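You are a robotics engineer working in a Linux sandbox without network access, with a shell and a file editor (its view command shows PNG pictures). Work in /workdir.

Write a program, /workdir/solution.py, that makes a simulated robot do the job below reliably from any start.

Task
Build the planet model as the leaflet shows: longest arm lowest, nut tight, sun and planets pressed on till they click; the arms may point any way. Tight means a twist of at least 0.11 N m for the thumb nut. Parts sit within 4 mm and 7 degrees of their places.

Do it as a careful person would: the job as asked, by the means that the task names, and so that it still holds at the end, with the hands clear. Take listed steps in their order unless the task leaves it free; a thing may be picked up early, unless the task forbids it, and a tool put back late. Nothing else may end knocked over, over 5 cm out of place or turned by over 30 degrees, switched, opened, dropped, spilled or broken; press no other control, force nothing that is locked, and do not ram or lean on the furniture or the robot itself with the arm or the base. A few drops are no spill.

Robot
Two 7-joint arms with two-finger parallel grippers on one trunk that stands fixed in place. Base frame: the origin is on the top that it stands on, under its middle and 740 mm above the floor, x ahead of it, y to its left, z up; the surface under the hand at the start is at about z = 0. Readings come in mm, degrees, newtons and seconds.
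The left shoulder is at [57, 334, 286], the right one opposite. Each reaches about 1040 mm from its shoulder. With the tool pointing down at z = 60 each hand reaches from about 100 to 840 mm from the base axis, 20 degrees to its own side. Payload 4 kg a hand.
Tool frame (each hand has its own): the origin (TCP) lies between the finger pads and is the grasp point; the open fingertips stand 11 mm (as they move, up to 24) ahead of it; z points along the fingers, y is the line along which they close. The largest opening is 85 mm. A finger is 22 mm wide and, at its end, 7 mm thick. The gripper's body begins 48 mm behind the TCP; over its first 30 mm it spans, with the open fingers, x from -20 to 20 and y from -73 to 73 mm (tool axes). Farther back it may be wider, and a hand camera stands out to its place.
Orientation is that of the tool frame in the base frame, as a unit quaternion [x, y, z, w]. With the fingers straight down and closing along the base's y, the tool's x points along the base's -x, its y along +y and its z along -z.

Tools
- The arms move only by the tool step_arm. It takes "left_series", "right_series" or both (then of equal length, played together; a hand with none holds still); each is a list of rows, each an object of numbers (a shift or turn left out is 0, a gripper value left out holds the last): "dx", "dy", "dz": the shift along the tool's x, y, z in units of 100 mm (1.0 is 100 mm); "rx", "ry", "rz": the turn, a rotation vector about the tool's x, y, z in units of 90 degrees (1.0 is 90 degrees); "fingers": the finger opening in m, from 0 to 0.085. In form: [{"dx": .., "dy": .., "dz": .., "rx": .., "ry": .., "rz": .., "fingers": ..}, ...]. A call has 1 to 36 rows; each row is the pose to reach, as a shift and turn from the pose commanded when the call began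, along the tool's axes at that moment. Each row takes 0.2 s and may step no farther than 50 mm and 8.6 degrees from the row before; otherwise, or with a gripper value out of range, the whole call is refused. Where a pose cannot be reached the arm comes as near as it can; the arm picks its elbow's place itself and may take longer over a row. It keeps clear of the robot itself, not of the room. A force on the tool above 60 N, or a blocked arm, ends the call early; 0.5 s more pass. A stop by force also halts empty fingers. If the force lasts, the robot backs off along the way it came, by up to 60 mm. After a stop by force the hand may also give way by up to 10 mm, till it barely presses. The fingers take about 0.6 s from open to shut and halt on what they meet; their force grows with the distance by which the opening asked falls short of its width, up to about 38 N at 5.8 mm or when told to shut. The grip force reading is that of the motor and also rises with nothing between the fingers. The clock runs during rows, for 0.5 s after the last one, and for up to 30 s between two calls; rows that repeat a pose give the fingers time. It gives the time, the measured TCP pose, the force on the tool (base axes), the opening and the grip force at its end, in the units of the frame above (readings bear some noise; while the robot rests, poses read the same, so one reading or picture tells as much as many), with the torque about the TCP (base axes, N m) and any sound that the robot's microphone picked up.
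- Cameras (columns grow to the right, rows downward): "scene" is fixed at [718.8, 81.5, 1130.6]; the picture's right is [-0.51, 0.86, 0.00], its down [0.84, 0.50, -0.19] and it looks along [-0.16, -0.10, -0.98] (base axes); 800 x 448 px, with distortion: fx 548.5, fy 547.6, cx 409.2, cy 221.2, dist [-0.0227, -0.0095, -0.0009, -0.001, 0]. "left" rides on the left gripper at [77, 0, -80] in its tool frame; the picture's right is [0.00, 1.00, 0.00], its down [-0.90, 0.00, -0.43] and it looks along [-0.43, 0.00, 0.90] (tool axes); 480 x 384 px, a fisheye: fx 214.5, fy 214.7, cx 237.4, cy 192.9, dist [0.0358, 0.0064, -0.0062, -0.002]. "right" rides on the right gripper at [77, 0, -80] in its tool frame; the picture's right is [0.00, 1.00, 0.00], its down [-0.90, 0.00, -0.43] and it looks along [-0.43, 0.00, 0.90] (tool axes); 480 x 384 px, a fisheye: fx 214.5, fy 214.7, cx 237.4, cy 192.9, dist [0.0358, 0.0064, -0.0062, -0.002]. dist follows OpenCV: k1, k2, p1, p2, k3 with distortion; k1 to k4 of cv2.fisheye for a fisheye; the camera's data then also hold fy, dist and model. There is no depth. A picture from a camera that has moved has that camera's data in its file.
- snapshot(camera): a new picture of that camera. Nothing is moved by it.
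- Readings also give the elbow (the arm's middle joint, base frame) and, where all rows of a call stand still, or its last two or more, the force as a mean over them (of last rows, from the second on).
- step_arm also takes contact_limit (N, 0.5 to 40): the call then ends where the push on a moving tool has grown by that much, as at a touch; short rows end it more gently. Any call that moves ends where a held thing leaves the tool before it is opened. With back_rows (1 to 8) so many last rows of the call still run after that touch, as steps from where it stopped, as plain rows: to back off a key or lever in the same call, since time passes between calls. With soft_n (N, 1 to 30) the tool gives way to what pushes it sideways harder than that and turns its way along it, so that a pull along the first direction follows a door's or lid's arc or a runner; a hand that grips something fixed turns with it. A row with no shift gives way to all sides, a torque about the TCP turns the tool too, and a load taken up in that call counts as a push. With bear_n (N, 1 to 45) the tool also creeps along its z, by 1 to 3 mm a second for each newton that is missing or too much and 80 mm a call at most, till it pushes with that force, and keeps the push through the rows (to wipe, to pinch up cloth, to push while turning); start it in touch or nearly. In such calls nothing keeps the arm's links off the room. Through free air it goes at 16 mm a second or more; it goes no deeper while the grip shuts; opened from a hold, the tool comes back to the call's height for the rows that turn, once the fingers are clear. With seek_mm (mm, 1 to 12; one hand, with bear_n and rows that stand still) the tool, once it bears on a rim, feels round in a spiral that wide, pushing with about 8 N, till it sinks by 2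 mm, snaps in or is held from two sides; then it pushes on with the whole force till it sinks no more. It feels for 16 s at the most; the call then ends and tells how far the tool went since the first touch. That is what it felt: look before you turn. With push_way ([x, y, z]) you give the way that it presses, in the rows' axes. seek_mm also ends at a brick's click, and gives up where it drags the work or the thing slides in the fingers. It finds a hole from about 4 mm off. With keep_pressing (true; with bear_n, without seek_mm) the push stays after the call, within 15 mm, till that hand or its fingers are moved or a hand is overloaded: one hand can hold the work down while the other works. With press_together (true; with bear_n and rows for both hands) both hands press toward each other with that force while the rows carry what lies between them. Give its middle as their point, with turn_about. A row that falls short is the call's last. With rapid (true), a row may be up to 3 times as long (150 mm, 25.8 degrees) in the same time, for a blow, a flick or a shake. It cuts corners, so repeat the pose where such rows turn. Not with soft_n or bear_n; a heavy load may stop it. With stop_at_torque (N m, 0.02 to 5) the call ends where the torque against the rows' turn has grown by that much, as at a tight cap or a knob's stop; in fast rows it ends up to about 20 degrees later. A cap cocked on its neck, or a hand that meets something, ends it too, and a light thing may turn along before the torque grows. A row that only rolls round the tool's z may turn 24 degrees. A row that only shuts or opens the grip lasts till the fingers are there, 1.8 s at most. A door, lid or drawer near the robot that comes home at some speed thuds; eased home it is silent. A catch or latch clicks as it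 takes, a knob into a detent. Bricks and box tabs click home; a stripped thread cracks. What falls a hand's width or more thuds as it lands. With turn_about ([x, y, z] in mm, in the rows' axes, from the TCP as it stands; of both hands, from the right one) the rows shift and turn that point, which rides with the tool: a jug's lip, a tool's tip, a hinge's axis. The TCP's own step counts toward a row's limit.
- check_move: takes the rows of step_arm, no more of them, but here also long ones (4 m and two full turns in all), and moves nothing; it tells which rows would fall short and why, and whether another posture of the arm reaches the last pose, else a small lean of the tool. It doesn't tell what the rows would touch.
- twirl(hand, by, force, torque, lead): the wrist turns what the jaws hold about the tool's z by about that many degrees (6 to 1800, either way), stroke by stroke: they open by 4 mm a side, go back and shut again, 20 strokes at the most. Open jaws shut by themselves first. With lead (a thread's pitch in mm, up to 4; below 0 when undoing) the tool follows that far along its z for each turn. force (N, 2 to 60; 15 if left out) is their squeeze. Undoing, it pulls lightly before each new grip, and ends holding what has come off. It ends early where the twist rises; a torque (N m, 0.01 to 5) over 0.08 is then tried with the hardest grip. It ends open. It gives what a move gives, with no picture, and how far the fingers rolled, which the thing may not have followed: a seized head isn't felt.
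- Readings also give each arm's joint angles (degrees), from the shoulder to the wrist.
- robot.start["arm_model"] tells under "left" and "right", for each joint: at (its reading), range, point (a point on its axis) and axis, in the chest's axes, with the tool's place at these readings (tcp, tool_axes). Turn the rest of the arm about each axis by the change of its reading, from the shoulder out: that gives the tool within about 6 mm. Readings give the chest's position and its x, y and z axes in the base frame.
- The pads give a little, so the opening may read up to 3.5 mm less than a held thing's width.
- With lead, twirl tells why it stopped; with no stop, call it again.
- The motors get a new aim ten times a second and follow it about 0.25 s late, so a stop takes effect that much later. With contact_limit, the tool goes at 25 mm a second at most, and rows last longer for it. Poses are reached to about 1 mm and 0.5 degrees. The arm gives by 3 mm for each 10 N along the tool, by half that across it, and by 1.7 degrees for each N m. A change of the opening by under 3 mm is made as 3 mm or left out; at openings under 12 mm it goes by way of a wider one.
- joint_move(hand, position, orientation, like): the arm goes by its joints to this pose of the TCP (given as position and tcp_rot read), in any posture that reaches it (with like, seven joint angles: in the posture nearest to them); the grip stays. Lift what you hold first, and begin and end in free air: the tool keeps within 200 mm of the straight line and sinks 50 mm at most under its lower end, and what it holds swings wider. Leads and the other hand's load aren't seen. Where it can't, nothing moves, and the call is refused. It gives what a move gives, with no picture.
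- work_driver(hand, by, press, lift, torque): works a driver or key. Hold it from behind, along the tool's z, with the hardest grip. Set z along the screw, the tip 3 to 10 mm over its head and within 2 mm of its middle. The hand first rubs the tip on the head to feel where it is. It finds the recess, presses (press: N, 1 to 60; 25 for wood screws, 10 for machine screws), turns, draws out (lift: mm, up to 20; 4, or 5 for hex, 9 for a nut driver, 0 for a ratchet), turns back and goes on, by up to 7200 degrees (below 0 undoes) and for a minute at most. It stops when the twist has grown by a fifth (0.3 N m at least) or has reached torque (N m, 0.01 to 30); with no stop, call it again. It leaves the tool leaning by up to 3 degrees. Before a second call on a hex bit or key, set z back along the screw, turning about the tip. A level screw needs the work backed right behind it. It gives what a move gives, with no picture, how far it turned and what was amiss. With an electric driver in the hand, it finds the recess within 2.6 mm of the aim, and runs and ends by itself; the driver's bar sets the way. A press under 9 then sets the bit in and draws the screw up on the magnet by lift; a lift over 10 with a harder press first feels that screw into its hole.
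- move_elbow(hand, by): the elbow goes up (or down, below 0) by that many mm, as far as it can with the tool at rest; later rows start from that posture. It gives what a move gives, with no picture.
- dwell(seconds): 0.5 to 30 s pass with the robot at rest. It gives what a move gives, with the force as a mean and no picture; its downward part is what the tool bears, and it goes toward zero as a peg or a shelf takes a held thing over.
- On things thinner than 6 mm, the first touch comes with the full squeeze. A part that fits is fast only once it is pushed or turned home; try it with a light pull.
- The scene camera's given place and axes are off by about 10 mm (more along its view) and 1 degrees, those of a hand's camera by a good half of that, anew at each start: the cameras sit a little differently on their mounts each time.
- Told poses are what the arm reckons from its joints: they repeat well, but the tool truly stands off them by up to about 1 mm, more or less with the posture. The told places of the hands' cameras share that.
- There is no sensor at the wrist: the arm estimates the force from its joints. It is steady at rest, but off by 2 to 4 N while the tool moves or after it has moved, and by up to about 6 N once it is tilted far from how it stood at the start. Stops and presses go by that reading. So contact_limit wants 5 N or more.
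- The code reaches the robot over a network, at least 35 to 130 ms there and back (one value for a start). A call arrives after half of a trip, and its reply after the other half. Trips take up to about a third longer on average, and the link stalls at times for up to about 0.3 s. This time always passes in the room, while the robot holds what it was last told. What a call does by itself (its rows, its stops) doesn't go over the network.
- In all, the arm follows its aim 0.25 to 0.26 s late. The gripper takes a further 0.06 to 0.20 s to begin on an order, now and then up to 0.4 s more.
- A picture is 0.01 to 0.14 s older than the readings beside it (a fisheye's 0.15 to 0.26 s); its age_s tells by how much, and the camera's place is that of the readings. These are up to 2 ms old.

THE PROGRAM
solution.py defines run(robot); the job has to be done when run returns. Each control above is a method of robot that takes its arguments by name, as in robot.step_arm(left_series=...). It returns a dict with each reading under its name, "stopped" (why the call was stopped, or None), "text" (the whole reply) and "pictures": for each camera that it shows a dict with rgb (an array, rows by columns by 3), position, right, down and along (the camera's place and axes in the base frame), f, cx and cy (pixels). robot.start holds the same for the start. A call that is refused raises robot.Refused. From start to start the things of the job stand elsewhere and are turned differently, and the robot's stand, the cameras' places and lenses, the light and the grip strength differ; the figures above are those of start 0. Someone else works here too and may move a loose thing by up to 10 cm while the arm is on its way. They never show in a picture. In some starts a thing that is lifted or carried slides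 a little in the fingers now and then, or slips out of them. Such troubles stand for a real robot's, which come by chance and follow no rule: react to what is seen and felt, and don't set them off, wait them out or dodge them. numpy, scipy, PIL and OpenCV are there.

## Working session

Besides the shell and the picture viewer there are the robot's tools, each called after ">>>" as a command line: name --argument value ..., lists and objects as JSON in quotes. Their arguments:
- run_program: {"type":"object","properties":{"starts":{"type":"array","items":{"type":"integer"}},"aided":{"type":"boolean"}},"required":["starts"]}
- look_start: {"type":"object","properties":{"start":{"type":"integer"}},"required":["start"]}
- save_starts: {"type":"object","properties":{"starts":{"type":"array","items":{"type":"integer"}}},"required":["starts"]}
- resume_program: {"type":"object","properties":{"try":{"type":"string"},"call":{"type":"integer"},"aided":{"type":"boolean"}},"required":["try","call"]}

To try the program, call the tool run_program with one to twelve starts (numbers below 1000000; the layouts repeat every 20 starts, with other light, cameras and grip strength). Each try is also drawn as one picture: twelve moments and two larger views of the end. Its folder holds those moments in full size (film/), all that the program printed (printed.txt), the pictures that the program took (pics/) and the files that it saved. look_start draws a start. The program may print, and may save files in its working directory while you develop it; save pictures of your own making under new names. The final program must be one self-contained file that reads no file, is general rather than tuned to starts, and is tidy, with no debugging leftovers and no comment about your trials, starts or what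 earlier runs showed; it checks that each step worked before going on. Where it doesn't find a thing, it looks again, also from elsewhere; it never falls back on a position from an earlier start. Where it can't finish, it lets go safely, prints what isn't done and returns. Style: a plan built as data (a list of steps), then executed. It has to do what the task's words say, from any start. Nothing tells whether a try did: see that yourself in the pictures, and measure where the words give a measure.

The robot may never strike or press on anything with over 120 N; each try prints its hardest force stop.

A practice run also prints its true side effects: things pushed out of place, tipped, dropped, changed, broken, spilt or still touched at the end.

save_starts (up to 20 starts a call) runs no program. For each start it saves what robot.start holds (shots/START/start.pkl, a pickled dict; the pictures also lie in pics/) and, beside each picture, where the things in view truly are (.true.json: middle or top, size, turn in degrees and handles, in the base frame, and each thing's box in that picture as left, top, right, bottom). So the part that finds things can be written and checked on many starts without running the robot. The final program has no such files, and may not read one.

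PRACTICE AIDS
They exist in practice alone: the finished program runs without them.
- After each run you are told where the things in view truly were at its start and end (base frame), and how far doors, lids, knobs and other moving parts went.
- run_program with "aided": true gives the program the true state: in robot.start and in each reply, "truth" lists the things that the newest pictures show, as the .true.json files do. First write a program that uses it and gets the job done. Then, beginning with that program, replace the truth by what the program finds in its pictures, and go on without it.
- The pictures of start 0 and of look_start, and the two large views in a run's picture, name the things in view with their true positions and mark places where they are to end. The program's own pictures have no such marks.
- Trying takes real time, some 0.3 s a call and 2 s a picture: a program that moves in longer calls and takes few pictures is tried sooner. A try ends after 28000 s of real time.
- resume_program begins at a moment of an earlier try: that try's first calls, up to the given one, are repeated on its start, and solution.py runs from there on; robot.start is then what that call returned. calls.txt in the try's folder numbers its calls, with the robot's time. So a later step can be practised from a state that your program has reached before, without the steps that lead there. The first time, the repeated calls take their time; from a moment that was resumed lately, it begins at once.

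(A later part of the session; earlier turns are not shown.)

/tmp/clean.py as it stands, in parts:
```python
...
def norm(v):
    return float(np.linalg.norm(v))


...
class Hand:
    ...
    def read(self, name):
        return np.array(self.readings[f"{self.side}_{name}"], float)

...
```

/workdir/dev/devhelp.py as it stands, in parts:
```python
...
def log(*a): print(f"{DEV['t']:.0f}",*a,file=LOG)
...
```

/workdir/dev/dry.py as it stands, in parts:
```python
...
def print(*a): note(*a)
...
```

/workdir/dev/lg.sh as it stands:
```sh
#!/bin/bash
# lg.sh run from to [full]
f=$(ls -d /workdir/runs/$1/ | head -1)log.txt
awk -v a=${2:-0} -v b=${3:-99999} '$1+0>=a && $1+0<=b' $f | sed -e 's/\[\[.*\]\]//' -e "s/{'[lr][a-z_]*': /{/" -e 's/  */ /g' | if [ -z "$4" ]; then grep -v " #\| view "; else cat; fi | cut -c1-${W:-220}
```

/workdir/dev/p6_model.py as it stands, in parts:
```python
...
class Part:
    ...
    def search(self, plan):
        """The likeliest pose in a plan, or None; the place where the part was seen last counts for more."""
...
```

View /tmp/m.png

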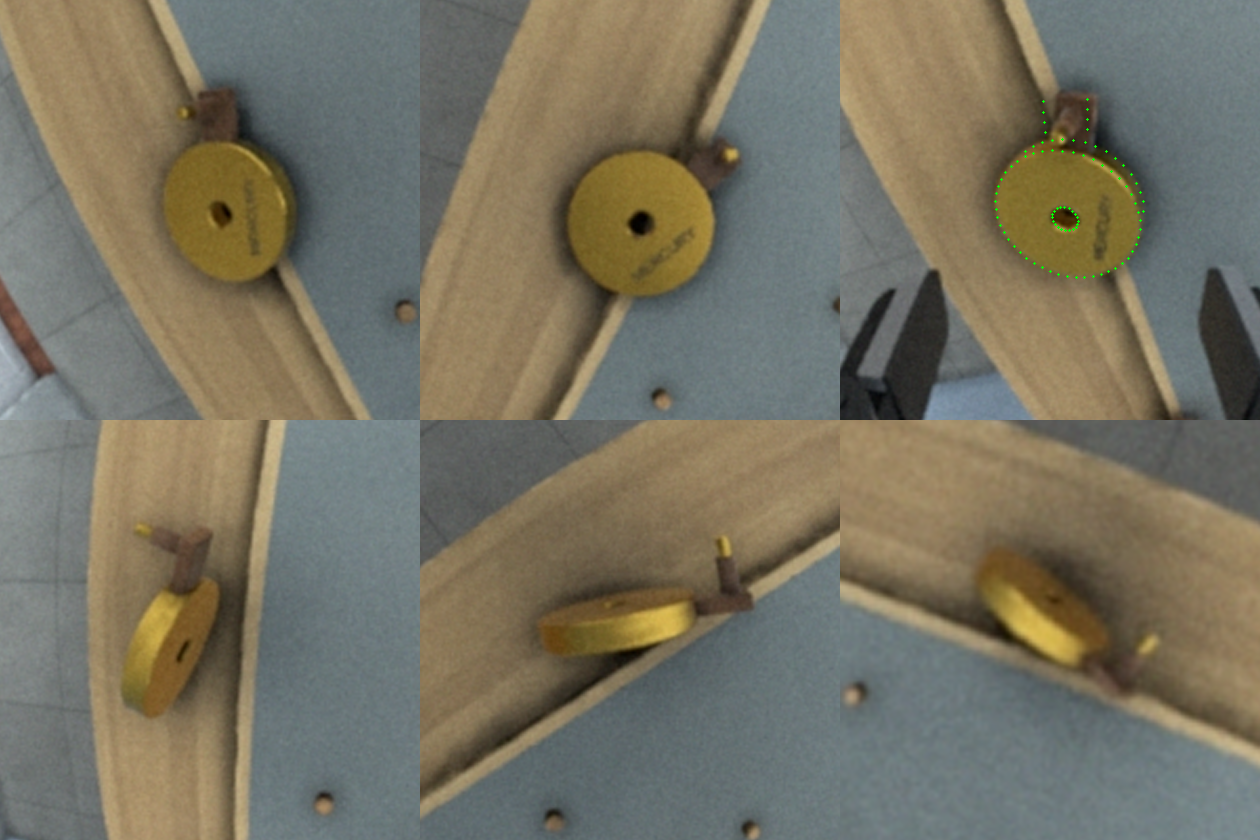

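```bash
cd /workdir/dev; echo 133; ./lg.sh 037_start133 405 470 | cut -c1-200|head -24; ./lg.sh 037_start133 428 437 f | cut -c1-150; echo 135; ./lg.sh 037_start135 415 480 | cut -c1-200 | head -24;  ./lg.sh 037_start135 436 446 f | cut -c1-150; echo 127;./lg.sh 037_start127 600 680 | cut -c1-200 | head -24
```

```text
133
407 = fit_in_hand Earth arm v66 -> 0.78 <[47.6 0.1 20.4] tilt173@82 x@-179> (0.0s)
407 = measure_post [v66] -> 0.76 [480.08 -19.74 0. ] (0.0s)
413 keys {'stopped in row 18 (left hand)': 'the force on the tool changed by as much as was asked; the c'}
413 = thread_on Earth arm <[480.6 -20.3 78. ] tilt0@0 x@160> -> None (0.3s)
416 > confirm Earth arm
417 = shows_at Earth arm [v67] <[480.1 -19.7 78. ] tilt0@0 x@160> -> True (0.0s)
417 = confirm Earth arm left -> None (0.0s)
417 PRINT done: put the Earth arm on the post
417 STEP 6 put the Venus arm on the post after call 302
417 = is_on Venus arm -> False (0.0s)
417 > pick Venus arm
417 > locate Venus arm
417 = choose_grasp Venus arm -> [23.08 left <[428.2 306.2 30.5] tilt179@-86 x@-71> 50.00] (0.1s)
426 search Venus arm scores 0.78 q 0.80 <[428.7 306.6 13.7] tilt0@-6 x@-71>
426 = locate Venus arm -> [v68 v69] <[428.7 306.6 13.7] tilt0@-6 x@-71> (0.6s)
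426 = choose_grasp Venus arm -> [16.80 left <[428.8 306.6 30.8] tilt180@174 x@-71> 50.00] (0.1s)
436 PRINT the fingers shut to 12 mm instead of holding Venus arm
440 = is_on Venus arm -> False (0.0s)
440 > pick Venus arm
440 > locate Venus arm
440 = choose_grasp Venus arm -> [19.85 left <[428.7 306.5 30.8] tilt180@139 x@-101> 50.00] (0.1s)
445 search Venus arm scores 0.70 q 0.78 <[416.8 346.4 13.5] tilt1@71 x@-71>
445 = choose_grasp Venus arm -> [18.37 left <[416.8 346.6 30.6] tilt179@-109 x@-71> 50.00] (0.0s)
451 search Venus arm scores 0.77 q 0.81 <[416.2 346.8 13.6] tilt1@6 x@-71>
428 #311 l step_ {2} p=[428.3 305.9 76.03] F=[ 0.2 0.2 -0.2] gap=66.4 [] [ 5 29 2 119 -2 32 69] dr7 wall291
429 view 70
430 #314 l step_ {1} p=[429. 306.8 53.13] F=[ 1.4 -1.2 -0.3] gap=66.4 [] [ 5 32 2 120 -2 28 70] dr5 wall290
432 #315 l step_ {6, 'contact': 7} p=[428.8 306.6 31.03] F=[-0.6 -1. 1. ] gap=66.4 [] [ 4 36 2 121 -2 24 70] dr5 wall278
432 #316 l step_ {1} p=[428.8 306.7 31.03] F=[-0.6 -1. 1.1] gap=66.4 [] [ 4 36 2 121 -2 24 70] dr5 wall278
434 #317 l step_ {1} p=[430.2 306.9 32.83] F=[2. 0. 2.6] gap=12.0 [] [ 5 35 2 120 -2 25 69] dr6 wall279
435 #318 l step_ {1} p=[428.9 305.8 30.53] F=[ 0.1 -1.1 0.2] gap=66.4 [] [ 6 36 3 120 -4 25 71] dr10 wall277
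436 #319 l step_ {2} p=[429. 307.1 76.63] F=[-0.1 -1.1 -1.6] gap=66.4 [] [ 6 29 4 119 -3 32 70] dr9 wall293
436 PRINT the fingers shut to 12 mm instead of holding Venus arm
135
429 search Mars arm scores 0.82 q 0.78 <[ 595.8 -317.1 12.5] tilt0@-1 x@55>
429 = locate Mars arm -> [v60 v61] <[ 595.8 -317.1 12.5] tilt0@-1 x@55> (0.8s)
429 = choose_grasp Mars arm -> [2.16 right <[ 623. -278.7 32.9] tilt180@179 x@-125> 12.00] (0.0s)
445 PRINT the fingers shut to 19 mm instead of holding Mars arm
450 = is_on Mars arm -> False (0.0s)
450 > pick Mars arm
450 > locate Mars arm
450 = choose_grasp Mars arm -> [25.54 right <[ 630.4 -268.1 34.6] tilt168@-126 x@-125> 12.00] (0.1s)
454 search Mars arm scores 0.83 q 0.77 <[ 595.6 -317.1 12.8] tilt1@138 x@55>
454 = locate Mars arm -> [v63 v64] <[ 595.6 -317.1 12.8] tilt1@138 x@55> (0.5s)
454 = choose_grasp Mars arm -> [25.19 right <[ 629.7 -267.7 35. ] tilt168@-121 x@-125> 12.00] (0.0s)
463 = pick Mars arm -> None <[54.7 0.8 34.6] tilt168@1 x@-180>12.0 (0.7s)
464 = fit_in_hand Mars arm v66 -> 0.80 <[54.1 0.2 34.8] tilt169@1 x@-180> (0.0s)
464 = best_goal Mars arm -> <[480.2 79.6 68.9] tilt0@0 x@-120> (0.2s)
464 > thread_on Mars arm
479 = fit_in_hand Mars arm v67 -> 0.92 <[54.3 0.2 34.6] tilt164@1 x@-179> (0.0s)
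479 = measure_post [v67] -> 0.63 [479.86 79.1 0. ] (0.0s)
436 #307 r step_ {1} p=[ 623.2 -278.4 32.69] F=[ 1.8 -0.4 1. ] gap=28.1 [] [ 18 53 25 80 -25 52 -112] dr80 wall276
442 #308 r step_ {1} p=[ 620.4 -275.8 32.59] F=[-2.7 3.4 2.9] gap=18.8 [] [ 19 53 25 80 -25 53 -113] dr79 wall276
443 #309 r step_ {1} p=[ 620.5 -275.7 32.59] F=[ 2.6 -0.3 1.1] gap=28.1 [] [ 19 53 25 80 -25 53 -113] dr79 wall276
444 #310 r step_ {2} p=[ 625.3 -281.5 77.79] F=[0.6 0.6 1.4] gap=28.1 [] [ 19 49 26 78 -23 58 -113] dr79 wall260
445 #311 r step_ {2} p=[ 624. -278.4 77.99] F=[0.9 0.5 1. ] gap=28.1 [] [ 19 49 26 79 -23 58 -113] dr80 wall258
445 PRINT the fingers shut to 19 mm instead of holding Mars arm
127
600 = fit_in_hand collar v84 -> 0.82 <[ 0.9 0. 20.3] tilt167@0 x@0> (0.0s)
600 = measure_post [v84] -> 0.91 [465.27 0.29 0. ] (0.0s)
607 = thread_on collar <[466.2 0.2 125.8] tilt0@0 x@-40> -> None (0.2s)
610 > confirm collar
612 = shows_at collar [v85] <[465.3 0.3 106.8] tilt0@0 x@-40> -> True (0.0s)
612 quality 0.48 <[465.4 0.1 106.6] tilt0@179 x@-40>
612 = shows_at collar [v85] <[465.3 0.3 106.8] tilt0@0 x@-40> -> True (0.0s)
612 = confirm collar left -> None (0.0s)
612 PRINT done: put the collar on the post
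612 STEP 9 put the nut on the post after call 444
612 = is_on nut -> False (0.0s)
612 > pick nut
612 > locate nut
612 = choose_grasp nut -> [21.04 left <[744.9 156. 32.7] tilt170@-30 x@-30> 27.20] (0.6s)
618 search nut scores 0.93 0.51 0.28 q 0.59 <[747.5 154.5 14.2] tilt0@-78 x@-0>
618 = locate nut -> [v86 v87] <[747.5 154.5 15. ] tilt0@-78 x@-0> (1.1s)
618 = choose_grasp nut -> [18.38 left <[744.5 156.2 34.6] tilt170@-30 x@-30> 27.20] (0.8s)
632 PRINT the fingers shut to 0 mm instead of holding nut
637 = is_on nut -> False (0.0s)
637 > pick nut
637 > locate nut
637 = choose_grasp nut -> [22.29 left <[746.6 157.5 32. ] tilt170@-74 x@106> 27.20] (0.7s)
646 search nut scores 0.92 0.27 0.27 q 0.67 <[689.3 234.6 14.9] tilt0@-61 x@-0>
646 = choose_grasp nut -> [4.03 left <[689.3 234.6 32.9] tilt180@0 x@75> 27.20] (0.1s)
```

```bash
cd /workdir/dev; echo 137; ./lg.sh 037_start137 1300 1460 | cut -c1-170|head -70; echo 126; ./lg.sh 037_start126 1700 1900 | cut -c1-170 | head -70
```

```text
137
1326 > confirm Saturn
1327 quality 0.03 <[631.5 -9.5 121.7] tilt0@-118 x@-0>
1343 quality 0.28 <[630.9 -12.4 122.9] tilt0@68 x@0>
1343 > measure_arms 
1348 = measure_post [v146 v147] -> 1.20 [480.09 -19.81 0. ] (0.0s)
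1348 = measure_arms -> None [-23, -108, 4, -79, -167, 108, -22, -122] (0.3s)
1352 quality 0.11 <[628.7 -8.3 121.9] tilt0@-89 x@-0>
1355 quality 0.16 <[627.6 -9. 122.9] tilt0@43 x@0>
1355 PRINT Saturn is not to be seen at its place
1358 > measure_arms 
1364 = measure_post [v150 v151] -> 0.13 [480.21 -19.78 0. ] (0.0s)
1364 = measure_arms -> None [-23, -108, 4, -79, -167, 108, -22, -122] (0.3s)
1364 > confirm Saturn
1367 quality 0.25 <[629.1 -11.5 122.6] tilt0@47 x@0>
1367 > measure_arms 
1373 = measure_post [v153 v154] -> 0.24 [480.17 -20.02 0. ] (0.0s)
1373 = measure_arms -> None [-23, -108, 4, -79, -167, 108, -22, -124] (0.3s)
1377 quality 0.07 <[628.5 -9.1 122. ] tilt0@-6 x@-0>
1380 quality 0.21 <[627.7 -9.5 122.8] tilt0@44 x@0>
1380 PRINT Saturn is not to be seen at its place
1380 = is_on Saturn -> False (0.8s)
1380 > pick Saturn
1380 > locate Saturn
1380 > search_for Saturn
1385 search Saturn scores 0.76 q 0.90 <[518.4 135.3 20.7] tilt31@-127 x@-7>
1385 = search_for Saturn -> None (0.6s)
1385 = choose_grasp Saturn -> [34.53 left <[517.1 133.4 33.7] tilt170@53 x@53> 39.60] (0.4s)
1400 search Saturn scores 0.78 q 0.81 <[520.3 134.8 22.5] tilt32@-127 x@-7>
1400 = find_socket Saturn [v159 v160] -> None (0.0s)
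1400 = locate Saturn -> [v159 v160] <[520.3 134.8 22.5] tilt32@-127 x@-7> (1.5s)
1400 = choose_grasp Saturn -> [29.30 left <[518.9 132.9 35.5] tilt170@53 x@53> 39.60] (0.2s)
1412 = pick Saturn -> None <[-0. -0. 13.] tilt158@177 x@58>36.7 (1.8s)
1412 > inspect_socket Saturn
1426 = fit_in_hand Saturn v162 -> 0.75 <[-0.1 -0. 12.9] tilt154@178 x@59> (0.0s)
1437 = find_socket Saturn [v163] -> [ 0.07 -0.97 0.23] (0.0s)
1437 = inspect_socket Saturn -> None <[-0.1 -0. 12.9] tilt156@-174 x@-168> (0.6s)
1437 > set_down Saturn
1437 = choose_grasp Saturn -> [23.86 left <[412. 317.2 33.2] tilt180@0 x@-8> 39.60] (0.4s)
1460 = set_down Saturn -> None <[412.5 317.1 22.7] tilt14@171 x@166> (0.8s)
1460 > pick Saturn
1460 > locate Saturn
1460 = choose_grasp Saturn -> [18.30 left <[412.5 317.1 35.9] tilt180@0 x@-9> 39.60] (0.2s)
126
1705 = fit_in_hand Neptune v175 -> 0.88 <[ 0.1 -0. 15.3] tilt180@0 x@0> (0.0s)
1705 = measure_post [v175] -> 0.66 [425.83 10.32 0. ] (0.0s)
1705 quality 0.73 <[ 516.5 -172.8 115.9] tilt0@27 x@-64>
1705 = measure_pin Neptune [v175] -> [ 516.52 -172.81 115.93] (0.0s)
1705 = aim_ball Neptune <[ 515.4 -173.3 120. ] tilt0@0 x@110> -> [ 516.52 -172.81 115.93] (0.4s)
1727 > confirm Neptune
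1728 quality 0.13 <[ 517.8 -173.3 120.3] tilt0@114 x@-0>
1741 quality 0.23 <[ 518.1 -173.1 119.9] tilt0@-46 x@-0>
1741 > measure_arms 
1754 = measure_post [v178 v179] -> 0.51 [425.66 10.8 0. ] (0.0s)
1754 = measure_arms -> None [-64, -152, 80, -119, 177, 109, -57, 42] (0.5s)
1764 quality 0.06 <[ 516.1 -173.2 119.9] tilt0@-154 x@-0>
1767 quality 0.25 <[ 516.4 -173.1 119.9] tilt0@-140 x@-0>
1767 PRINT Neptune is not to be seen at its place
1771 > measure_arms 
1784 = measure_post [v182 v183] -> 0.28 [425.84 10.58 0. ] (0.0s)
1784 = measure_arms -> None [-64, -152, 80, -119, 177, 109, -57, 43] (0.5s)
1784 > confirm Neptune
1794 quality 0.19 <[ 516.1 -174.1 120.1] tilt0@-42 x@-0>
1794 > measure_arms 
1808 = measure_post [v185 v186] -> 0.31 [425.55 10.66 0. ] (0.0s)
1808 = measure_arms -> None [-63, -152, 80, -119, 177, 109, -57, 42] (0.5s)
1820 quality 0.24 <[ 519.6 -172.4 119.7] tilt0@-136 x@-0>
1823 quality 0.22 <[ 518.4 -172.7 119.7] tilt0@139 x@-0>
1823 PRINT Neptune is not to be seen at its place
1823 = is_on Neptune -> False (1.3s)
1823 > pick Neptune
1823 > locate Neptune
1823 > search_for Neptune
1828 search Neptune scores 0.99 q 0.87 <[567.3 -80. 18. ] tilt0@48 x@-0>
1828 = search_for Neptune -> None (0.4s)
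1828 = choose_grasp Neptune -> [8.35 right <[567.3 -80. 33.3] tilt180@0 x@48> 20.60] (0.1s)
1835 search Neptune scores 0.98 q 0.86 <[567.9 -80.1 19.5] tilt0@11 x@-0>
1835 = find_socket Neptune [v191 v192] -> None (0.0s)
1835 = locate Neptune -> [v191 v192] <[567.9 -80.1 19.5] tilt0@0 x@0> (0.8s)
1835 = choose_grasp Neptune -> [2.49 right <[567.9 -80.1 34.8] tilt180@0 x@90> 20.60] (0.3s)
1844 = pick Neptune -> None <[ 0.2 -0. 15.3] tilt180@161 x@90>20.4 (1.2s)
1844 > inspect_socket Neptune
1852 = fit_in_hand Neptune v194 -> 0.68 <[ 0.3 0. 15.5] tilt180@161 x@90> (0.0s)
1864 = find_socket Neptune [v195] -> None (0.0s)
1864 = inspect_socket Neptune -> None <[ 0.3 0. 15.5] tilt90@156 x@66> (0.4s)
1864 > set_down Neptune
1864 = choose_grasp Neptune -> [73.35 right <[ 400.9 -195.4 37.4] tilt160@-46 x@-46> 20.60] (0.4s)
1864 = choose_grasp Neptune -> [69.25 left <[ 395. -200.3 35.5] tilt148@-1 x@-1> 20.60] (0.4s)
1864 = choose_grasp Neptune -> [77.95 right <[ 405.8 -196.9 38.3] tilt170@-91 x@-91> 20.60] (0.5s)
1864 = choose_grasp Neptune -> [81.20 left <[628.5 22.3 33.6] tilt180@0 x@-34> 20.60] (0.4s)
1864 = choose_grasp Neptune -> [81.20 left <[628.5 22.3 33.6] tilt180@0 x@11> 20.60] (0.3s)
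1864 = choose_grasp Neptune -> [42.34 left <[626.6 32.4 31.1] tilt120@-79 x@-79> 20.60] (0.1s)
1892 = set_down Neptune -> None <[628.6 22.8 18.9] tilt72@101 x@155> (2.7s)
1892 > pick Neptune
1892 > locate Neptune
1892 = choose_grasp Neptune -> [39.31 left <[626.5 34.4 29.2] tilt120@-79 x@-79> 20.60] (0.1s)
```

```bash
cd /workdir/dev; echo 137; W=190 ./lg.sh 037_start137 1280 1327 f | sed 's/\[[-0-9 ]*\] dr.*//' | tail -32; echo 126; W=190 ./lg.sh 037_start126 1704 1728 f | sed 's/\[[-0-9 ]*\] dr.*//'; echo 132; grep -n 'confirm Saturn' ../runs/037_start132/log.txt | head -2; W=190 ./lg.sh 037_start132 1330 1372 f | sed 's/\[[-0-9 ]*\] dr.*//' | head -36; cat pt.py
```

```text
137
1283 view 142
1284 #828 l step_ {2} p=[629.9 -9.9 157.63] F=[ 0. 0.1 -1. ] gap=36.7 [] 
1285 view 143
1285 = fit_in_hand Saturn v143 -> 0.72 <[-1. -0. 13.1] tilt177@-180 x@-30> (0.0s)
1285 = measure_post [v141 v142 v143] -> 0.33 [481.12 -20.42 0. ] (0.1s)
1285 quality 0.73 <[630.7 -9.5 116. ] tilt0@-1 x@4>
1285 = measure_pin Saturn [v141 v142 v143] -> [630.71 -9.46 116.03] (0.1s)
1285 = aim_ball Saturn <[631.1 -10.1 121.7] tilt0@0 x@-150> -> [630.71 -9.46 116.03] (0.5s)
1286 #831 l step_ {1} p=[628.7 -10.1 142.93] F=[-0.4 0.1 0.4] gap=36.7 [] 
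1287 #832 l step_ {2} p=[628.4 -9. 142.63] F=[-0.3 0.3 0.4] gap=36.7 [] 
1288 #833 l step_ {2} p=[628.5 -9.2 142.33] F=[-0.5 -1. 1.4] gap=36.7 [] 
1289 #834 l step_ {2} p=[629.6 -9. 143.53] F=[ 1.3 -0.9 2.3] gap=36.7 [] 
1292 #835 l step_ {13, 'contact': 6} p=[630.1 -10. 135.03] F=[ 0.3 -1.2 3.8] gap=36.7 ['stopped in row 11 (left hand): the force on the tool changed by as much as was asked; the commanded ']
1293 #836 l step_ {4, 'bear_n': 9, 'push_wa': 3, 'soft_n': 3} p=[630.4 -10. 133.83] F=[ 1.1 -1.1 7.4] gap=36.7 [] 
1310 #837 l step_ {4, 'bear_n': 9, 'push_wa': 3, 'seek_mm': 3} p=[630.5 -10.8 133.33] F=[ 1.1 -1.7 5.8] gap=36.7 ['the left tool went since the first touch: [0.3, -0.8, -0.5]'] [ 33 55 4 50 
1311 #838 l step_ {4, 'bear_n': 13.0, 'push_wa': 3, 'soft_n': 3} p=[631.1 -11.5 131.63] F=[-0.4 -1.3 11.5] gap=36.7 [] 
1313 #839 l step_ {4, 'bear_n': 17.0, 'push_wa': 3, 'soft_n': 3} p=[631.2 -12. 129.73] F=[-0.4 -1.6 15. ] gap=36.7 [] 
1314 #840 l step_ {4, 'bear_n': 21.0, 'push_wa': 3, 'soft_n': 3} p=[633.4 -11.9 126.93] F=[ 1.5 -2. 18.7] gap=36.7 [] 
1316 #841 l step_ {4, 'bear_n': 21.538461538461565, 'push_wa': 3, 'soft_n': 3} p=[634.1 -11.4 125.53] F=[ 3. -1.7 20.1] gap=36.7 [] 
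1316 #842 l step_ {2} p=[632.1 -11.8 128.13] F=[-0.1 -1. 16.2] gap=36.7 [] 
1317 #843 l step_ {2} p=[631.3 -12. 129.53] F=[ 0.1 -1.7 12.7] gap=36.7 [] 
1318 #844 l step_ {2} p=[631.2 -11.3 130.23] F=[ 1.8 -1.9 8.5] gap=36.7 [] 
1319 #845 l step_ {2} p=[630.6 -10.7 131.03] F=[ 1.1 -2.2 5.9] gap=36.7 [] 
1320 #846 l step_ {2} p=[630.5 -10.8 131.53] F=[ 1.3 -1.8 4.7] gap=36.7 [] 
1321 #847 l step_ {2} p=[630.5 -10.7 132.13] F=[ 1.1 -1.8 3.2] gap=36.7 [] 
1322 #848 l step_ {3, 'contact': 20} p=[629.9 -9.6 132.93] F=[ 1.2 -2.1 1. ] gap=36.7 [] 
1324 #849 l step_ {4} p=[629.6 -9.7 131.93] F=[ 0.6 -2.7 -1.7] gap=40.8 [] 
1325 #850 l step_ {1} p=[629.6 -9.7 131.83] F=[ 0.9 -2.5 -1.5] gap=46.7 [] 
1326 #851 l step_ {1} p=[629. -9.5 176.83] F=[-0.1 -0.8 -2.3] gap=46.7 [] 
1326 > confirm Saturn
1327 view 144
1327 quality 0.03 <[631.5 -9.5 121.7] tilt0@-118 x@-0>
126
1704 #1116 l step_ {4} p=[ 515.5 -173.2 157.46] F=[ 0.1 1. -0.9] gap=20.4 [] 
1705 view 175
1705 = fit_in_hand Neptune v175 -> 0.88 <[ 0.1 -0. 15.3] tilt180@0 x@0> (0.0s)
1705 = measure_post [v175] -> 0.66 [425.83 10.32 0. ] (0.0s)
1705 quality 0.73 <[ 516.5 -172.8 115.9] tilt0@27 x@-64>
1705 = measure_pin Neptune [v175] -> [ 516.52 -172.81 115.93] (0.0s)
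1705 = aim_ball Neptune <[ 515.4 -173.3 120. ] tilt0@0 x@110> -> [ 516.52 -172.81 115.93] (0.4s)
1707 #1119 l step_ {1} p=[ 516.6 -172.6 142.66] F=[-1.1 -0.2 -2.5] gap=20.4 [] 
1708 #1120 l step_ {2} p=[ 516.5 -172.8 144.06] F=[-0.5 -0.6 0.6] gap=20.4 [] 
1709 #1121 l step_ {2} p=[ 516.6 -172.4 142.56] F=[-1.3 -0.7 0. ] gap=20.4 [] 
1710 #1122 l step_ {2} p=[ 516.8 -172.7 142.96] F=[-0.9 0.4 -1.2] gap=20.4 [] 
1713 #1123 l step_ {14, 'contact': 6} p=[ 517.1 -173.7 134.36] F=[-1.2 0.8 0.1] gap=20.4 ['stopped in row 12 (left hand): the force on the tool changed by as much as was asked; the commanded
1715 #1124 l step_ {4, 'bear_n': 9, 'push_wa': 3, 'soft_n': 3} p=[ 518. -173.8 132.26] F=[-0.6 0.9 7.5] gap=20.4 [] 
1716 #1125 l step_ {4, 'bear_n': 11.666666666666664, 'push_wa': 3, 'soft_n': 3} p=[ 518.9 -173.7 130.66] F=[ 0.1 0.5 10.9] gap=20.4 [] 
1717 #1126 l step_ {2} p=[ 518.1 -173.5 131.56] F=[-0.7 0.3 8.1] gap=20.4 [] 
1718 #1127 l step_ {2} p=[ 517.6 -173.7 132.36] F=[-0.9 0.7 5.7] gap=20.4 [] 
1719 #1128 l step_ {2} p=[ 517.4 -173.7 133.26] F=[-0.5 0.6 4.1] gap=20.4 [] 
1720 #1129 l step_ {2} p=[ 517.1 -173.8 133.56] F=[-0.5 0.4 3.8] gap=20.4 [] 
1721 #1130 l step_ {2} p=[ 517.6 -173.2 133.86] F=[-0.5 0.2 2.6] gap=20.4 [] 
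1722 #1131 l step_ {2, 'contact': 20} p=[ 517.5 -173. 134.66] F=[-0.6 -0.5 0.6] gap=20.4 [] 
1724 #1132 l step_ {4} p=[ 517.1 -172.5 133.76] F=[ 0.1 1.9 -2.6] gap=24.4 [] 
1725 #1133 l step_ {1} p=[ 517.1 -172.5 133.76] F=[ 0.1 1.9 -2.6] gap=30.4 [] 
1727 #1134 l step_ {1} p=[ 516.3 -173.1 177.96] F=[-1.7 0.8 -2.3] gap=30.4 [] 
1727 > confirm Neptune
1728 view 176
1728 quality 0.13 <[ 517.8 -173.3 120.3] tilt0@114 x@-0>
132
295:330  > confirm Saturn arm
1189:1371  > confirm Saturn
1331 #898 l step_ {8} p=[387.3 328.5 344.2] F=[-0.6 -1.4 -0.9] gap=85.3 [] 
1332 #899 l step_ {6} p=[355.6 450.8 408.9] F=[-0.4 -1.1 -0.4] gap=85.3 [] 
1333 #900 l step_ {2} p=[337.6 490. 440.4] F=[-0.1 -2.4 -1.2] gap=85.3 [] 
1335 #901 r step_ {4} p=[399.7 -31.8 259.88] F=[ 2.7 -0.1 3.5] gap=38.7 [] 
1337 #902 r step_ {5} p=[320.9 -18.4 204.88] F=[ 2. -0.3 2.7] gap=38.5 [] 
1338 #903 r step_ {6} p=[275.2 -29.5 158.08] F=[0.7 0.1 1.7] gap=38.5 [] 
1340 #904 r step_ {5} p=[274. -25.4 140.28] F=[-1.2 1.1 1.9] gap=38.5 [] 
1341 #905 r move_ {'by': 200} p=[273.6 -26.3 139.98] F=[-1.2 1.1 1.7] gap=38.5 ['right hand out of reach, approached as far as the arm can: row 1'] 
1342 #906 r step_ {4} p=[283.1 -0.7 140.68] F=[0.1 0.7 1.8] gap=38.5 [] 
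1344 #907 r move_ {'by': 200} p=[282.9 -0.5 140.98] F=[-0.7 0.3 1.9] gap=38.5 ['right hand out of reach, approached as far as the arm can: row 1'] 
1345 #908 r step_ {4} p=[283.8 47.4 157.68] F=[0. 0.2 1.5] gap=38.5 [] 
1346 view 146
1347 #911 r step_ {3} p=[293.4 156.5 156.68] F=[-1.8 0.6 3.1] gap=38.5 [] 
1348 view 147
1350 #914 r step_ {2} p=[328. 98.1 156.48] F=[-0.5 1. 2.9] gap=36.9 [] 
1351 view 148
1351 = fit_in_hand Saturn v148 -> 0.70 <[ 0.1 -0. 13.3] tilt173@-1 x@105> (0.0s)
1351 = measure_post [v146 v147 v148] -> 1.65 [480.63 79.5 0. ] (0.1s)
1351 quality 0.66 <[331.7 98.6 116. ] tilt0@-149 x@173>
1351 = measure_pin Saturn [v146 v147 v148] -> [331.67 98.63 116.04] (0.1s)
1351 = aim_ball Saturn <[330.2 98.3 121.7] tilt0@0 x@-110> -> [331.67 98.63 116.04] (0.6s)
1352 #917 r step_ {1} p=[330.5 98.6 142.98] F=[0.7 0.4 2.4] gap=36.9 [] 
1353 #918 r step_ {2} p=[330.1 98.4 143.08] F=[0. 1.2 2.3] gap=36.9 [] 
1356 #919 r step_ {13, 'contact': 6} p=[328.5 99.4 134.78] F=[-1.5 0.2 5.1] gap=36.9 ['stopped in row 10 (right hand): the force on the tool changed by as much as was asked; the commanded'] 
1357 #920 r step_ {4, 'bear_n': 9, 'push_wa': 3, 'soft_n': 3} p=[328.3 99.6 133.68] F=[-4.3 0.3 8.3] gap=36.9 [] 
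1358 #921 r step_ {4, 'bear_n': 13.0, 'push_wa': 3, 'soft_n': 3} p=[327.9 100.2 131.28] F=[-4.3 0.3 11.3] gap=36.9 [] 
1360 #922 r step_ {4, 'bear_n': 17.0, 'push_wa': 3, 'soft_n': 3} p=[327.6 101.2 129.88] F=[-4.7 0.3 16.9] gap=36.9 [] 
1361 #923 r step_ {4, 'bear_n': 21.0, 'push_wa': 3, 'soft_n': 3} p=[327.4 102.1 128.78] F=[-3.8 0.5 19.6] gap=36.9 [] 
1362 #924 r step_ {4, 'bear_n': 21.53846153846154, 'push_wa': 3, 'soft_n': 3} p=[327.2 102.5 128.28] F=[-2.7 0.4 20.6] gap=36.9 [] 
1363 #925 r step_ {2} p=[327.5 100.9 129.68] F=[-1.5 1.1 11.2] gap=36.9 [] 
1364 #926 r step_ {2} p=[327.7 99.8 131.08] F=[-0.9 0.4 7.8] gap=36.9 [] 
1365 #927 r step_ {2} p=[327.9 99.1 131.78] F=[-0.1 0.8 5.4] gap=36.9 [] 
1366 #928 r step_ {2} p=[327.7 98.3 132.58] F=[1.4 0.5 3.3] gap=36.9 [] 
1368 #929 r step_ {3, 'contact': 20} p=[328.2 97.6 133.88] F=[3.6 0.2 0.7] gap=36.9 [] 
1369 #930 r step_ {4} p=[326.8 98.5 134.88] F=[-1. 1. 2.5] gap=42.9 [] 
1370 #931 r step_ {1} p=[326.8 98.5 134.78] F=[-1.1 0.9 2.6] gap=48.9 [] 
import re,sys,glob,numpy as np
R={'Neptune':10.3,'Uranus':10.3,'Saturn':12,'Jupiter':15.3,'Mars':7.8,'Earth':9.3,'Venus':8.6,'Mercury':7.3,'sun':17}
rows=[]
for f in sorted(glob.glob(f'/workdir/runs/{sys.argv[1]}*/log.txt')):
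    L=open(f).read().split('\n');cur=None
    nums=lambda s:[float(x) for x in re.findall(r'-?\d+\.?\d*',s)]
    for i,l in enumerate(L):
        m=re.search(r'= fit_in_hand +(\w+) +v\d+ -> \S+ +<\[(.*?)\] tilt(\d+)',l)
        if m: grip=nums(m[2]);gt=int(m[3])
        m=re.search(r'= aim_ball +(\w+) .*-> \[(.*?)\]',l)
        if m and '-> [' in l:
            top=nums(m[2]);cur=[m[1],f.split('/')[-2][4:].replace('start','s'),'g%d'%gt];rows.append(cur);home=top[2]+R[m[1]]-.3-6+grip[2]*np.cos(np.radians(180-gt));p0=None;continue
        if cur and ('PRINT' in l or 'press_home' in l or 'confirm' in l): cur=None
        if cur and ("'contact': 6" in l or 'bear_n' in l):
            p=nums(re.search(r'p=\[(.*?)\]',l)[1]);F=nums(re.search(r'F=\[(.*?)\]',l)[1])
            t=re.search(r"\('%s', \[.*?\], (\d+)"%cur[0],L[i+1]) if 'truth' in L[i+1] else None
            p0=p0 or p
            cur.append('%s%.0fN:%.1f%s%s'%('S' if 'seek' in l else '',F[2],p[2]-home,'/%s'%t[1] if t and int(t[1])>2 else '','!' if 'snap' in l else ''))
for r in sorted(rows,key=lambda r:list(R).index(r[0])): print(*r)
```

```bash
cd /workdir/dev; python3 pt.py '03[57]' | grep -E '^(Neptune|Uranus|Saturn|Jupiter)' | cut -c1-140; grep -h "not to be seen at its place\|did not find" ../runs/03[57]*/printed.txt | sort | uniq -c | head -20
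```

```text
Neptune s120 g180 0N:5.4 9N:-0.5 S2N:-6.1 10N:-8.0
Neptune s121 g180 4N:-3.6 6N:-5.0 10N:-6.6
Neptune s123 g180 4N:-4.4 8N:-5.5 10N:-6.6
Neptune s128 g180 0N:-2.3 6N:-6.0!
Neptune s129 g180 3N:-3.3 9N:-5.0 11N:-6.1
Neptune s131 g180 1N:-3.9 7N:-6.1 10N:-8.2!
Neptune s134 g180 2N:0.0 6N:-3.8 10N:-6.2
Neptune s136 g180 1N:-2.4 6N:-6.5!
Neptune s138 g180 3N:-3.4 7N:-5.1 10N:-7.4!
Neptune s122 g180 2N:-3.4!
Neptune s126 g180 0N:-0.9 8N:-3.0 11N:-4.6
Neptune s126 g180 2N:-2.8 7N:-6.1!
Neptune s127 g180 1N:-3.2 7N:-5.8 10N:-8.3!
Neptune s130 g180 -2N:2.9 7N:-5.6 9N:-7.7!
Neptune s132 g180 5N:-3.2 9N:-4.6 11N:-5.5
Neptune s133 g180 2N:-4.4!
Neptune s135 g180 2N:-2.6 6N:-5.9 10N:-8.4!
Neptune s137 g160 2N:-4.5 7N:-6.8!
Neptune s139 g180 4N:-2.6 8N:-4.3 10N:-6.1
Uranus s120 g180 1N:1.3 6N:-3.6 10N:-6.0!
Uranus s121 g180 3N:-2.9 8N:-4.7 11N:-6.3!
Uranus s123 g180 5N:-3.0 7N:-4.1 11N:-6.4!
Uranus s128 g180 -1N:-1.0 6N:-5.9 11N:-7.9!
Uranus s129 g180 5N:-3.9 7N:-5.5!
Uranus s131 g180 2N:-3.3 7N:-5.4 11N:-7.6!
Uranus s134 g180 2N:-2.8 7N:-5.9!
Uranus s136 g180 4N:-2.7 8N:-3.9 10N:-6.5!
Uranus s138 g180 3N:-4.5!
Uranus s122 g180 3N:-3.2 6N:-5.5!
Uranus s126 g180 -2N:-3.5!
Uranus s127 g180 2N:-2.9 7N:-5.6!
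Uranus s130 g180 3N:-3.0 8N:-4.6 12N:-6.6!
Uranus s132 g180 3N:-3.1 8N:-5.4 11N:-7.4!
Uranus s133 g180 1N:-3.4 7N:-5.8 12N:-7.9!
Uranus s135 g180 4N:-3.8 8N:-5.0 13N:-7.0!
Uranus s137 g180 2N:-3.5!
Uranus s139 g180 3N:-1.7 7N:-3.9 11N:-5.7 14N:-7.2!
Saturn s120 g180 2N:1.9 8N:-1.8 11N:-3.5 15N:-4.8 19N:-6.7!
Saturn s121 g180 4N:-1.6 9N:-3.0 12N:-3.8 16N:-5.7!
Saturn s123 g180 4N:3.3 9N:2.3 S7N:-2.0 11N:-4.5 16N:-5.7 20N:-6.5 20N:-7.6
Saturn s125 g180 2N:-0.5 7N:-2.2 12N:-3.5 17N:-4.6 20N:-5.4 21N:-5.8
Saturn s128 g180 2N:2.1 7N:-0.8 S5N:-2.8 13N:-4.3 16N:-5.2 19N:-8.1!
Saturn s129 g180 1N:2.4 8N:-2.4 10N:-4.7 15N:-6.8!
Saturn s131 g180 2N:-1.4 8N:-3.2 12N:-4.3 16N:-5.2 21N:-6.8 20N:-7.2
Saturn s134 g180 2N:-1.2 10N:-3.1 11N:-4.6 15N:-6.3!
Saturn s136 g180 -0N:-1.3 9N:-4.0 12N:-5.2 16N:-6.5 20N:-8.7 21N:-9.3!
Saturn s138 g180 1N:-0.8 8N:-2.8 12N:-4.8!
Saturn s122 g179 3N:-1.2 8N:-2.5 13N:-3.7 16N:-4.7 20N:-6.6!
Saturn s126 g179 -0N:2.0 7N:-3.2 12N:-5.5!
Saturn s127 g180 2N:-1.6 8N:-2.7 12N:-4.5 16N:-5.9 18N:-6.9!
Saturn s130 g179 4N:-1.4 8N:-2.4 11N:-3.8 15N:-5.6!
Saturn s132 g173 5N:-0.2 8N:-1.3 11N:-3.7 17N:-5.1 20N:-6.2 21N:-6.7
Saturn s132 g177 4N:1.2 5N:-2.4 12N:-4.9 15N:-6.8!
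Saturn s133 g178 2N:-0.5 8N:-2.5 11N:-4.1 14N:-6.0 20N:-7.4 20N:-7.8
Saturn s135 g171 4N:-1.7 8N:-2.8 12N:-4.0 16N:-5.2 19N:-6.3 21N:-7.0
Saturn s137 g177 4N:0.2 7N:-1.0 S6N:-1.5 12N:-3.2 15N:-5.1 19N:-7.9 20N:-9.3
Saturn s137 g180 1N:-0.7 7N:-2.6 12N:-4.0 16N:-5.5 19N:-7.8 20N:-9.4!
Saturn s139 g179 4N:-0.8 7N:-2.3 12N:-3.9 14N:-6.2 20N:-7.4 21N:-7.9
Jupiter s120 g180 0N:0.8 6N:-1.9 12N:-3.3!
Jupiter s121 g170 3N:4.3 7N:-0.7 12N:-1.9 15N:-3.7!
Jupiter s123 g180 2N:-0.6 9N:-2.1 12N:-2.8 18N:-3.8 19N:-4.3 24N:-5.6!
Jupiter s125 g180 0N:-1.0 8N:-2.3 11N:-3.2 16N:-4.3 20N:-5.2 25N:-6.0!
Jupiter s128 g180 1N:-0.7 8N:-3.0 12N:-4.3!
Jupiter s129 g180 4N:-1.6 8N:-2.6 11N:-3.4 16N:-4.8!
Jupiter s131 g180 1N:-0.9 8N:-2.5 12N:-3.2 16N:-3.9 19N:-5.4!
Jupiter s134 g180 2N:-1.3 7N:-2.3 12N:-3.3 16N:-4.3 20N:-5.5!
Jupiter s136 g180 2N:0.3 8N:-2.5 12N:-4.3 16N:-5.3 20N:-6.3!
Jupiter s138 g180 2N:-0.4 10N:-1.7 12N:-2.5 16N:-3.7 19N:-4.4 23N:-5.1
Jupiter s122 g180 2N:-0.9 8N:-2.3 12N:-3.9 17N:-4.6!
Jupiter s126 g180 1N:-2.2 8N:-3.8 13N:-5.3!
Jupiter s127 g160 2N:-2.2 7N:-3.3 12N:-4.1 16N:-5.0 20N:-6.1!
Jupiter s130 g180 3N:-3.2 8N:-4.5 12N:-5.7 16N:-6.8 21N:-8.1!
Jupiter s132 g180 3N:-1.0 8N:-2.6 11N:-3.5 16N:-5.1!
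Jupiter s133 g180 2N:-1.3 7N:-2.4 12N:-3.3 16N:-4.1 19N:-5.5 24N:-6.7!
Jupiter s135 g180 3N:-1.8 8N:-3.0 12N:-4.4 17N:-5.3!
Jupiter s137 g180 2N:-0.4 8N:-1.9 11N:-3.1 16N:-4.1 20N:-5.5!
Jupiter s139 g180 2N:-0.9 8N:-1.7 13N:-2.3 15N:-3.4 20N:-4.6 24N:-5.7!
      1 1355   Saturn is not to be seen at its place
      1 1368   Mars is not to be seen at its place
      1 1380   Saturn is not to be seen at its place
      1 1393   Saturn is not to be seen at its place
      1 1418   Saturn is not to be seen at its place
      1 1767   Neptune is not to be seen at its place
      1 1823   Neptune is not to be seen at its place
```

```bash
cd /workdir/dev; cat > rel.py <<'E'
import re,sys,glob,numpy as np
np.set_printoptions(precision=1,suppress=True)
nums=lambda s:np.array([float(x) for x in re.findall(r'-?\d+\.?\d*',s)])
R={'Neptune':10.3,'Uranus':10.3,'Saturn':12,'Jupiter':15.3,'Mars':7.8,'Earth':9.3,'Venus':8.6,'Mercury':7.3,'sun':17}
rows=[]
for f in sorted(glob.glob(f'/workdir/runs/{sys.argv[1]}*/log.txt')):
    L=open(f).read().split('\n')
    for i,l in enumerate(L):
        m=re.search(r'= fit_in_hand +(\w+) +v\d+ -> \S+ +<\[(.*?)\] tilt(\d+)',l)
        if m: grip=nums(m[2]);gt=int(m[3])
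        m=re.search(r'= aim_ball +(\w+) .*-> \[(.*?)\]',l)
        if m: name=m[1];top=nums(m[2]);home=top[2]+R[name]-.3-6+grip[2]*np.cos(np.radians(180-gt))
        m=re.search(r'= measure_post .*-> \S+ \[(.*?)\]',l)
        if m: post=nums(m[1])
        if "'contact': 20" in l and 'gap=' in L[i+1] and 'p=[' in L[i+2]:
            P=[nums(re.search(r'p=\[(.*?)\]',x)[1]) for x in L[i:i+3]];F=[nums(re.search(r'F=\[(.*?)\]',x)[1]) for x in L[i:i+3]]
            rest='\n'.join(L[i:]);end=re.search(r'PRINT (.*)',rest)[1]
            u=(top-post)[:2];u/=np.linalg.norm(u)+1e-9;M=np.array([[u[0],u[1],0],[-u[1],u[0],0],[0,0,1]])
            rows.append((name,f.split('/')[-2],'z%.1f'%(P[0][2]-home),'dF',M@(F[0]-F[2]),'dp',M@(P[2]-P[0]),end[:40]))
for r in sorted(rows,key=lambda r:r[0]): print(*r)
E
python3 rel.py '03[3-7]'
```

```text
Earth 033_start112 z1.8 dF [ 1.4 -0.6  4.6] dp [-0.2 -0.6 23.2]   Earth did not find its pin
Jupiter 035_start138 z-0.4 dF [-4.3 -0.  -0.8] dp [-0.1 -0.1  0.2] done: press Jupiter on
Mars 037_start130 z0.2 dF [-1.2  0.2 -0.4] dp [ 0.2 -0.2  0. ] done: press Mars on
Mercury 033_start107 z2.0 dF [ 0.2  0.2 -0.1] dp [ 0.1 -0.1  0.1] done: press Mercury on
Mercury 035_start125 z1.3 dF [ 0.2 -0.1  0.8] dp [ 0.   0.  -0.3] done: press Mercury on
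Mercury 037_start127 z0.1 dF [ 0.5 -0.7  1.3] dp [-0.2  0.2 -0.5] done: press Mercury on
Neptune 033_start102 z0.6 dF [ 0.6 -0.1  1.2] dp [0.4 0.2 0. ] done: press Neptune on
Neptune 033_start104 z-1.4 dF [-2.9 -0.9 -0.3] dp [0.2 0.4 0.1] done: press Neptune on
Neptune 033_start106 z0.8 dF [-1.  -0.8  1. ] dp [ 0.6 -0.4 -0.6] done: press Neptune on
Neptune 035_start120 z-0.0 dF [-5.2 -0.5 -3.2] dp [-0.  -0.1 -0.1] done: press Neptune on
Neptune 035_start121 z-0.5 dF [-2.   1.6  1.6] dp [ 0.1 -0.  -0.7] done: press Neptune on
Neptune 035_start123 z1.0 dF [-0.4 -0.1  0.1] dp [-0.1  0.   0. ] done: press Neptune on
Neptune 035_start129 z1.0 dF [-2.3 -0.3 -0.5] dp [ 0.9  0.1 -0.3] done: press Neptune on
Neptune 035_start134 z0.6 dF [-0.1 -0.4  0.9] dp [ 0.1 -0.   0. ] done: press Neptune on
Neptune 037_start126 z-0.6 dF [ 1.8 -1.7  3.2] dp [-0.6 -0.1 -0.9]   Neptune is not to be seen at its place
Neptune 037_start132 z0.4 dF [ 0.1 -0.  -0.1] dp [-0.1 -0.1  0. ] done: press Neptune on
Neptune 037_start139 z0.2 dF [ 1.7  1.3 -0.4] dp [-0.1  0.5 -0.4] done: press Neptune on
Saturn 033_start107 z0.1 dF [-4.7  0.3 -0.9] dp [-0.1 -0.   0. ] done: press Saturn on
Saturn 033_start113 z-0.5 dF [-2.8 -1.5  0.5] dp [ 2.2 -0.1  0. ] done: press Saturn on
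Saturn 033_start117 z-1.5 dF [-2.6 -0.3  0.4] dp [0.4 0.9 0.2] done: press Saturn on
Saturn 035_start123 z-0.6 dF [-7.  -0.2 -2.3] dp [-0.  -0.1  0.1] done: press Saturn on
Saturn 035_start125 z0.1 dF [ 1.1 -0.2  1.8] dp [-0.8 -0.4 -0.7]   Saturn did not click
Saturn 035_start131 z-1.4 dF [3.2 0.4 2.3] dp [-1.1 -0.8 -0.8] done: press Saturn on
Saturn 036_start125 z-1.3 dF [ 3.1 -1.2  1. ] dp [-1.1 -0.3 -0.4] end 332 calls 41 views
Saturn 037_start132 z-1.1 dF [-4.8  0.1 -1.9] dp [ 1.5 -0.7  0.9]   Saturn is not to be seen at its place
Saturn 037_start133 z0.8 dF [-1.4  0.3 -0.3] dp [ 0.7 -0.1 -0.6] done: press Saturn on
Saturn 037_start135 z-0.3 dF [-2.5  0.3  0.1] dp [ 0.8 -0.3 -0.3] done: press Saturn on
Saturn 037_start137 z-1.9 dF [0.3 0.4 2.5] dp [-0.3 -0.1 -1.1]   Saturn is not to be seen at its place
Saturn 037_start139 z-0.2 dF [0.6 0.  1. ] dp [0. 0. 0.] done: press Saturn on
Venus 033_start112 z2.2 dF [-3.8 -0.3  7.1] dp [-0.7  0.3 21.2]   Venus did not find its pin
```

```bash
cd /workdir/dev; cat > /tmp/rel2.py <<'E'
import re,sys,glob,numpy as np
np.set_printoptions(precision=1,suppress=True)
nums=lambda s:np.array([float(x) for x in re.findall(r'-?\d+\.?\d*',s)])
P_=lambda x:nums(re.search(r'p=\[(.*?)\]',x)[1]);F_=lambda x:nums(re.search(r'F=\[(.*?)\]',x)[1])
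rows=[]
for f in sorted(glob.glob(f'/workdir/runs/{sys.argv[1]}*/log.txt')):
    L=open(f).read().split('\n')
    for i,l in enumerate(L):
        m=re.search(r'= aim_ball +(\w+) .*-> \[(.*?)\]',l)
        if m: name=m[1];top=nums(m[2]);seek=0;at9=None
        m=re.search(r'= measure_post .*-> \S+ \[(.*?)\]',l)
        if m: post=nums(m[1])
        if "'contact': 6" in l and 'p=[' in L[i-1]: above=P_(L[i-1]);touch=P_(l);F0=F_(L[i-1])
        if "'bear_n': 9," in l: at9=P_(l);seek='seek' in l
        if "'contact': 20" in l and 'gap=' in L[i+1] and 'p=[' in L[i+2] and name in('Saturn','Neptune','Jupiter'):
            P=[P_(x) for x in L[i:i+3]];F=[F_(x) for x in L[i:i+3]]
            rest='\n'.join(L[i:]);end=re.search(r'PRINT (.*)',rest)[1]
            u=(top-post)[:2];u/=np.linalg.norm(u)+1e-9;M=np.array([[u[0],u[1],0],[-u[1],u[0],0],[0,0,1]])
            rows.append((name,f.split('/')[-2],'S'*seek,'touch',(M@(touch-above))[:2],'at9',(M@(at9-above))[:2],'rel',(M@(P[0]-above))[:2],'dF',M@(F[0]-F[2]),'FELL'*('done' not in end and 'end' not in end)))
for r in sorted(rows,key=lambda r:r[0]): print(*r)
E
python3 /tmp/rel2.py '03[3-7]'
```

```text
Jupiter 035_start138  touch [-0.3  1.1] at9 [ 70.1 -79.2] rel [ 71.1 -78.7] dF [-4.3 -0.  -0.8] 
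Neptune 033_start102  touch [ 0.1 -0.5] at9 [-83.2 -91.1] rel [-85.8 -90.2] dF [ 0.6 -0.1  1.2] 
Neptune 033_start104  touch [1.4 0.3] at9 [ 2.4 -0.3] rel [ 1.7 -0.2] dF [-2.9 -0.9 -0.3] 
Neptune 033_start106  touch [2.3 0.2] at9 [2.8 0.6] rel [0.5 0.4] dF [-1.  -0.8  1. ] 
Neptune 035_start120 S touch [-0.2 -0.1] at9 [4.  0.2] rel [ 2.2 -0.1] dF [-5.2 -0.5 -3.2] 
Neptune 035_start121  touch [-1.5 -0.3] at9 [388.6 -12.6] rel [386.8 -11.9] dF [-2.   1.6  1.6] 
Neptune 035_start123  touch [-0.5 -0.2] at9 [ 128.9 -202.3] rel [ 127.  -202.7] dF [-0.4 -0.1  0.1] 
Neptune 035_start129  touch [ 1.2 -0.1] at9 [2.  0.1] rel [ 0.7 -0.5] dF [-2.3 -0.3 -0.5] 
Neptune 035_start134  touch [0.6 0.3] at9 [2.  0.3] rel [0.2 0.6] dF [-0.1 -0.4  0.9] 
Neptune 037_start126  touch [ 1.  -0.2] at9 [1.5 0.6] rel [0.6 0.5] dF [ 1.8 -1.7  3.2] FELL
Neptune 037_start132  touch [-0.2  0.1] at9 [-49.2 148.5] rel [-50.5 148. ] dF [ 0.1 -0.  -0.1] 
Neptune 037_start139  touch [-0.5 -1.6] at9 [213.7 149.4] rel [212.2 148.9] dF [ 1.7  1.3 -0.4] 
Saturn 033_start107  touch [1.1 0.6] at9 [1.3 0.6] rel [ 2.2 -0.1] dF [-4.7  0.3 -0.9] 
Saturn 033_start113  touch [0.9 1.4] at9 [1.2 1.5] rel [ 1.  -0.1] dF [-2.8 -1.5  0.5] 
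Saturn 033_start117 S touch [0.1 0.2] at9 [ 153.5 -344.6] rel [ 153.2 -343.4] dF [-2.6 -0.3  0.4] 
Saturn 035_start123 S touch [ 0.1 -0.5] at9 [347.2 -98.1] rel [345.6 -98.3] dF [-7.  -0.2 -2.3] 
Saturn 035_start125  touch [ 1.6 -0.8] at9 [ 1.9 -1.3] rel [ 1.1 -0.4] dF [ 1.1 -0.2  1.8] FELL
Saturn 035_start131  touch [-0.8  0.1] at9 [ 204.  -104.9] rel [ 203.6 -104.7] dF [3.2 0.4 2.3] 
Saturn 036_start125  touch [ 0.2 -0.3] at9 [358.9  62.9] rel [358.6  63.5] dF [ 3.1 -1.2  1. ] 
Saturn 037_start132  touch [ 1.7 -0.8] at9 [ 1.9 -1. ] rel [1.8 1. ] dF [-4.8  0.1 -1.9] FELL
Saturn 037_start133  touch [1.4 1.1] at9 [1.9 1.4] rel [1.2 0.2] dF [-1.4  0.3 -0.3] 
Saturn 037_start135  touch [ 0.4 -0.1] at9 [ 184.1 -257.8] rel [ 185.9 -257.5] dF [-2.5  0.3  0.1] 
Saturn 037_start137 S touch [ 0.4 -1. ] at9 [ 0.8 -1.9] rel [ 0.3 -0.6] dF [0.3 0.4 2.5] FELL
Saturn 037_start139  touch [ 1.6 -0.4] at9 [ 2.3 -0.2] rel [ 1.1 -0.8] dF [0.6 0.  1. ] 
```

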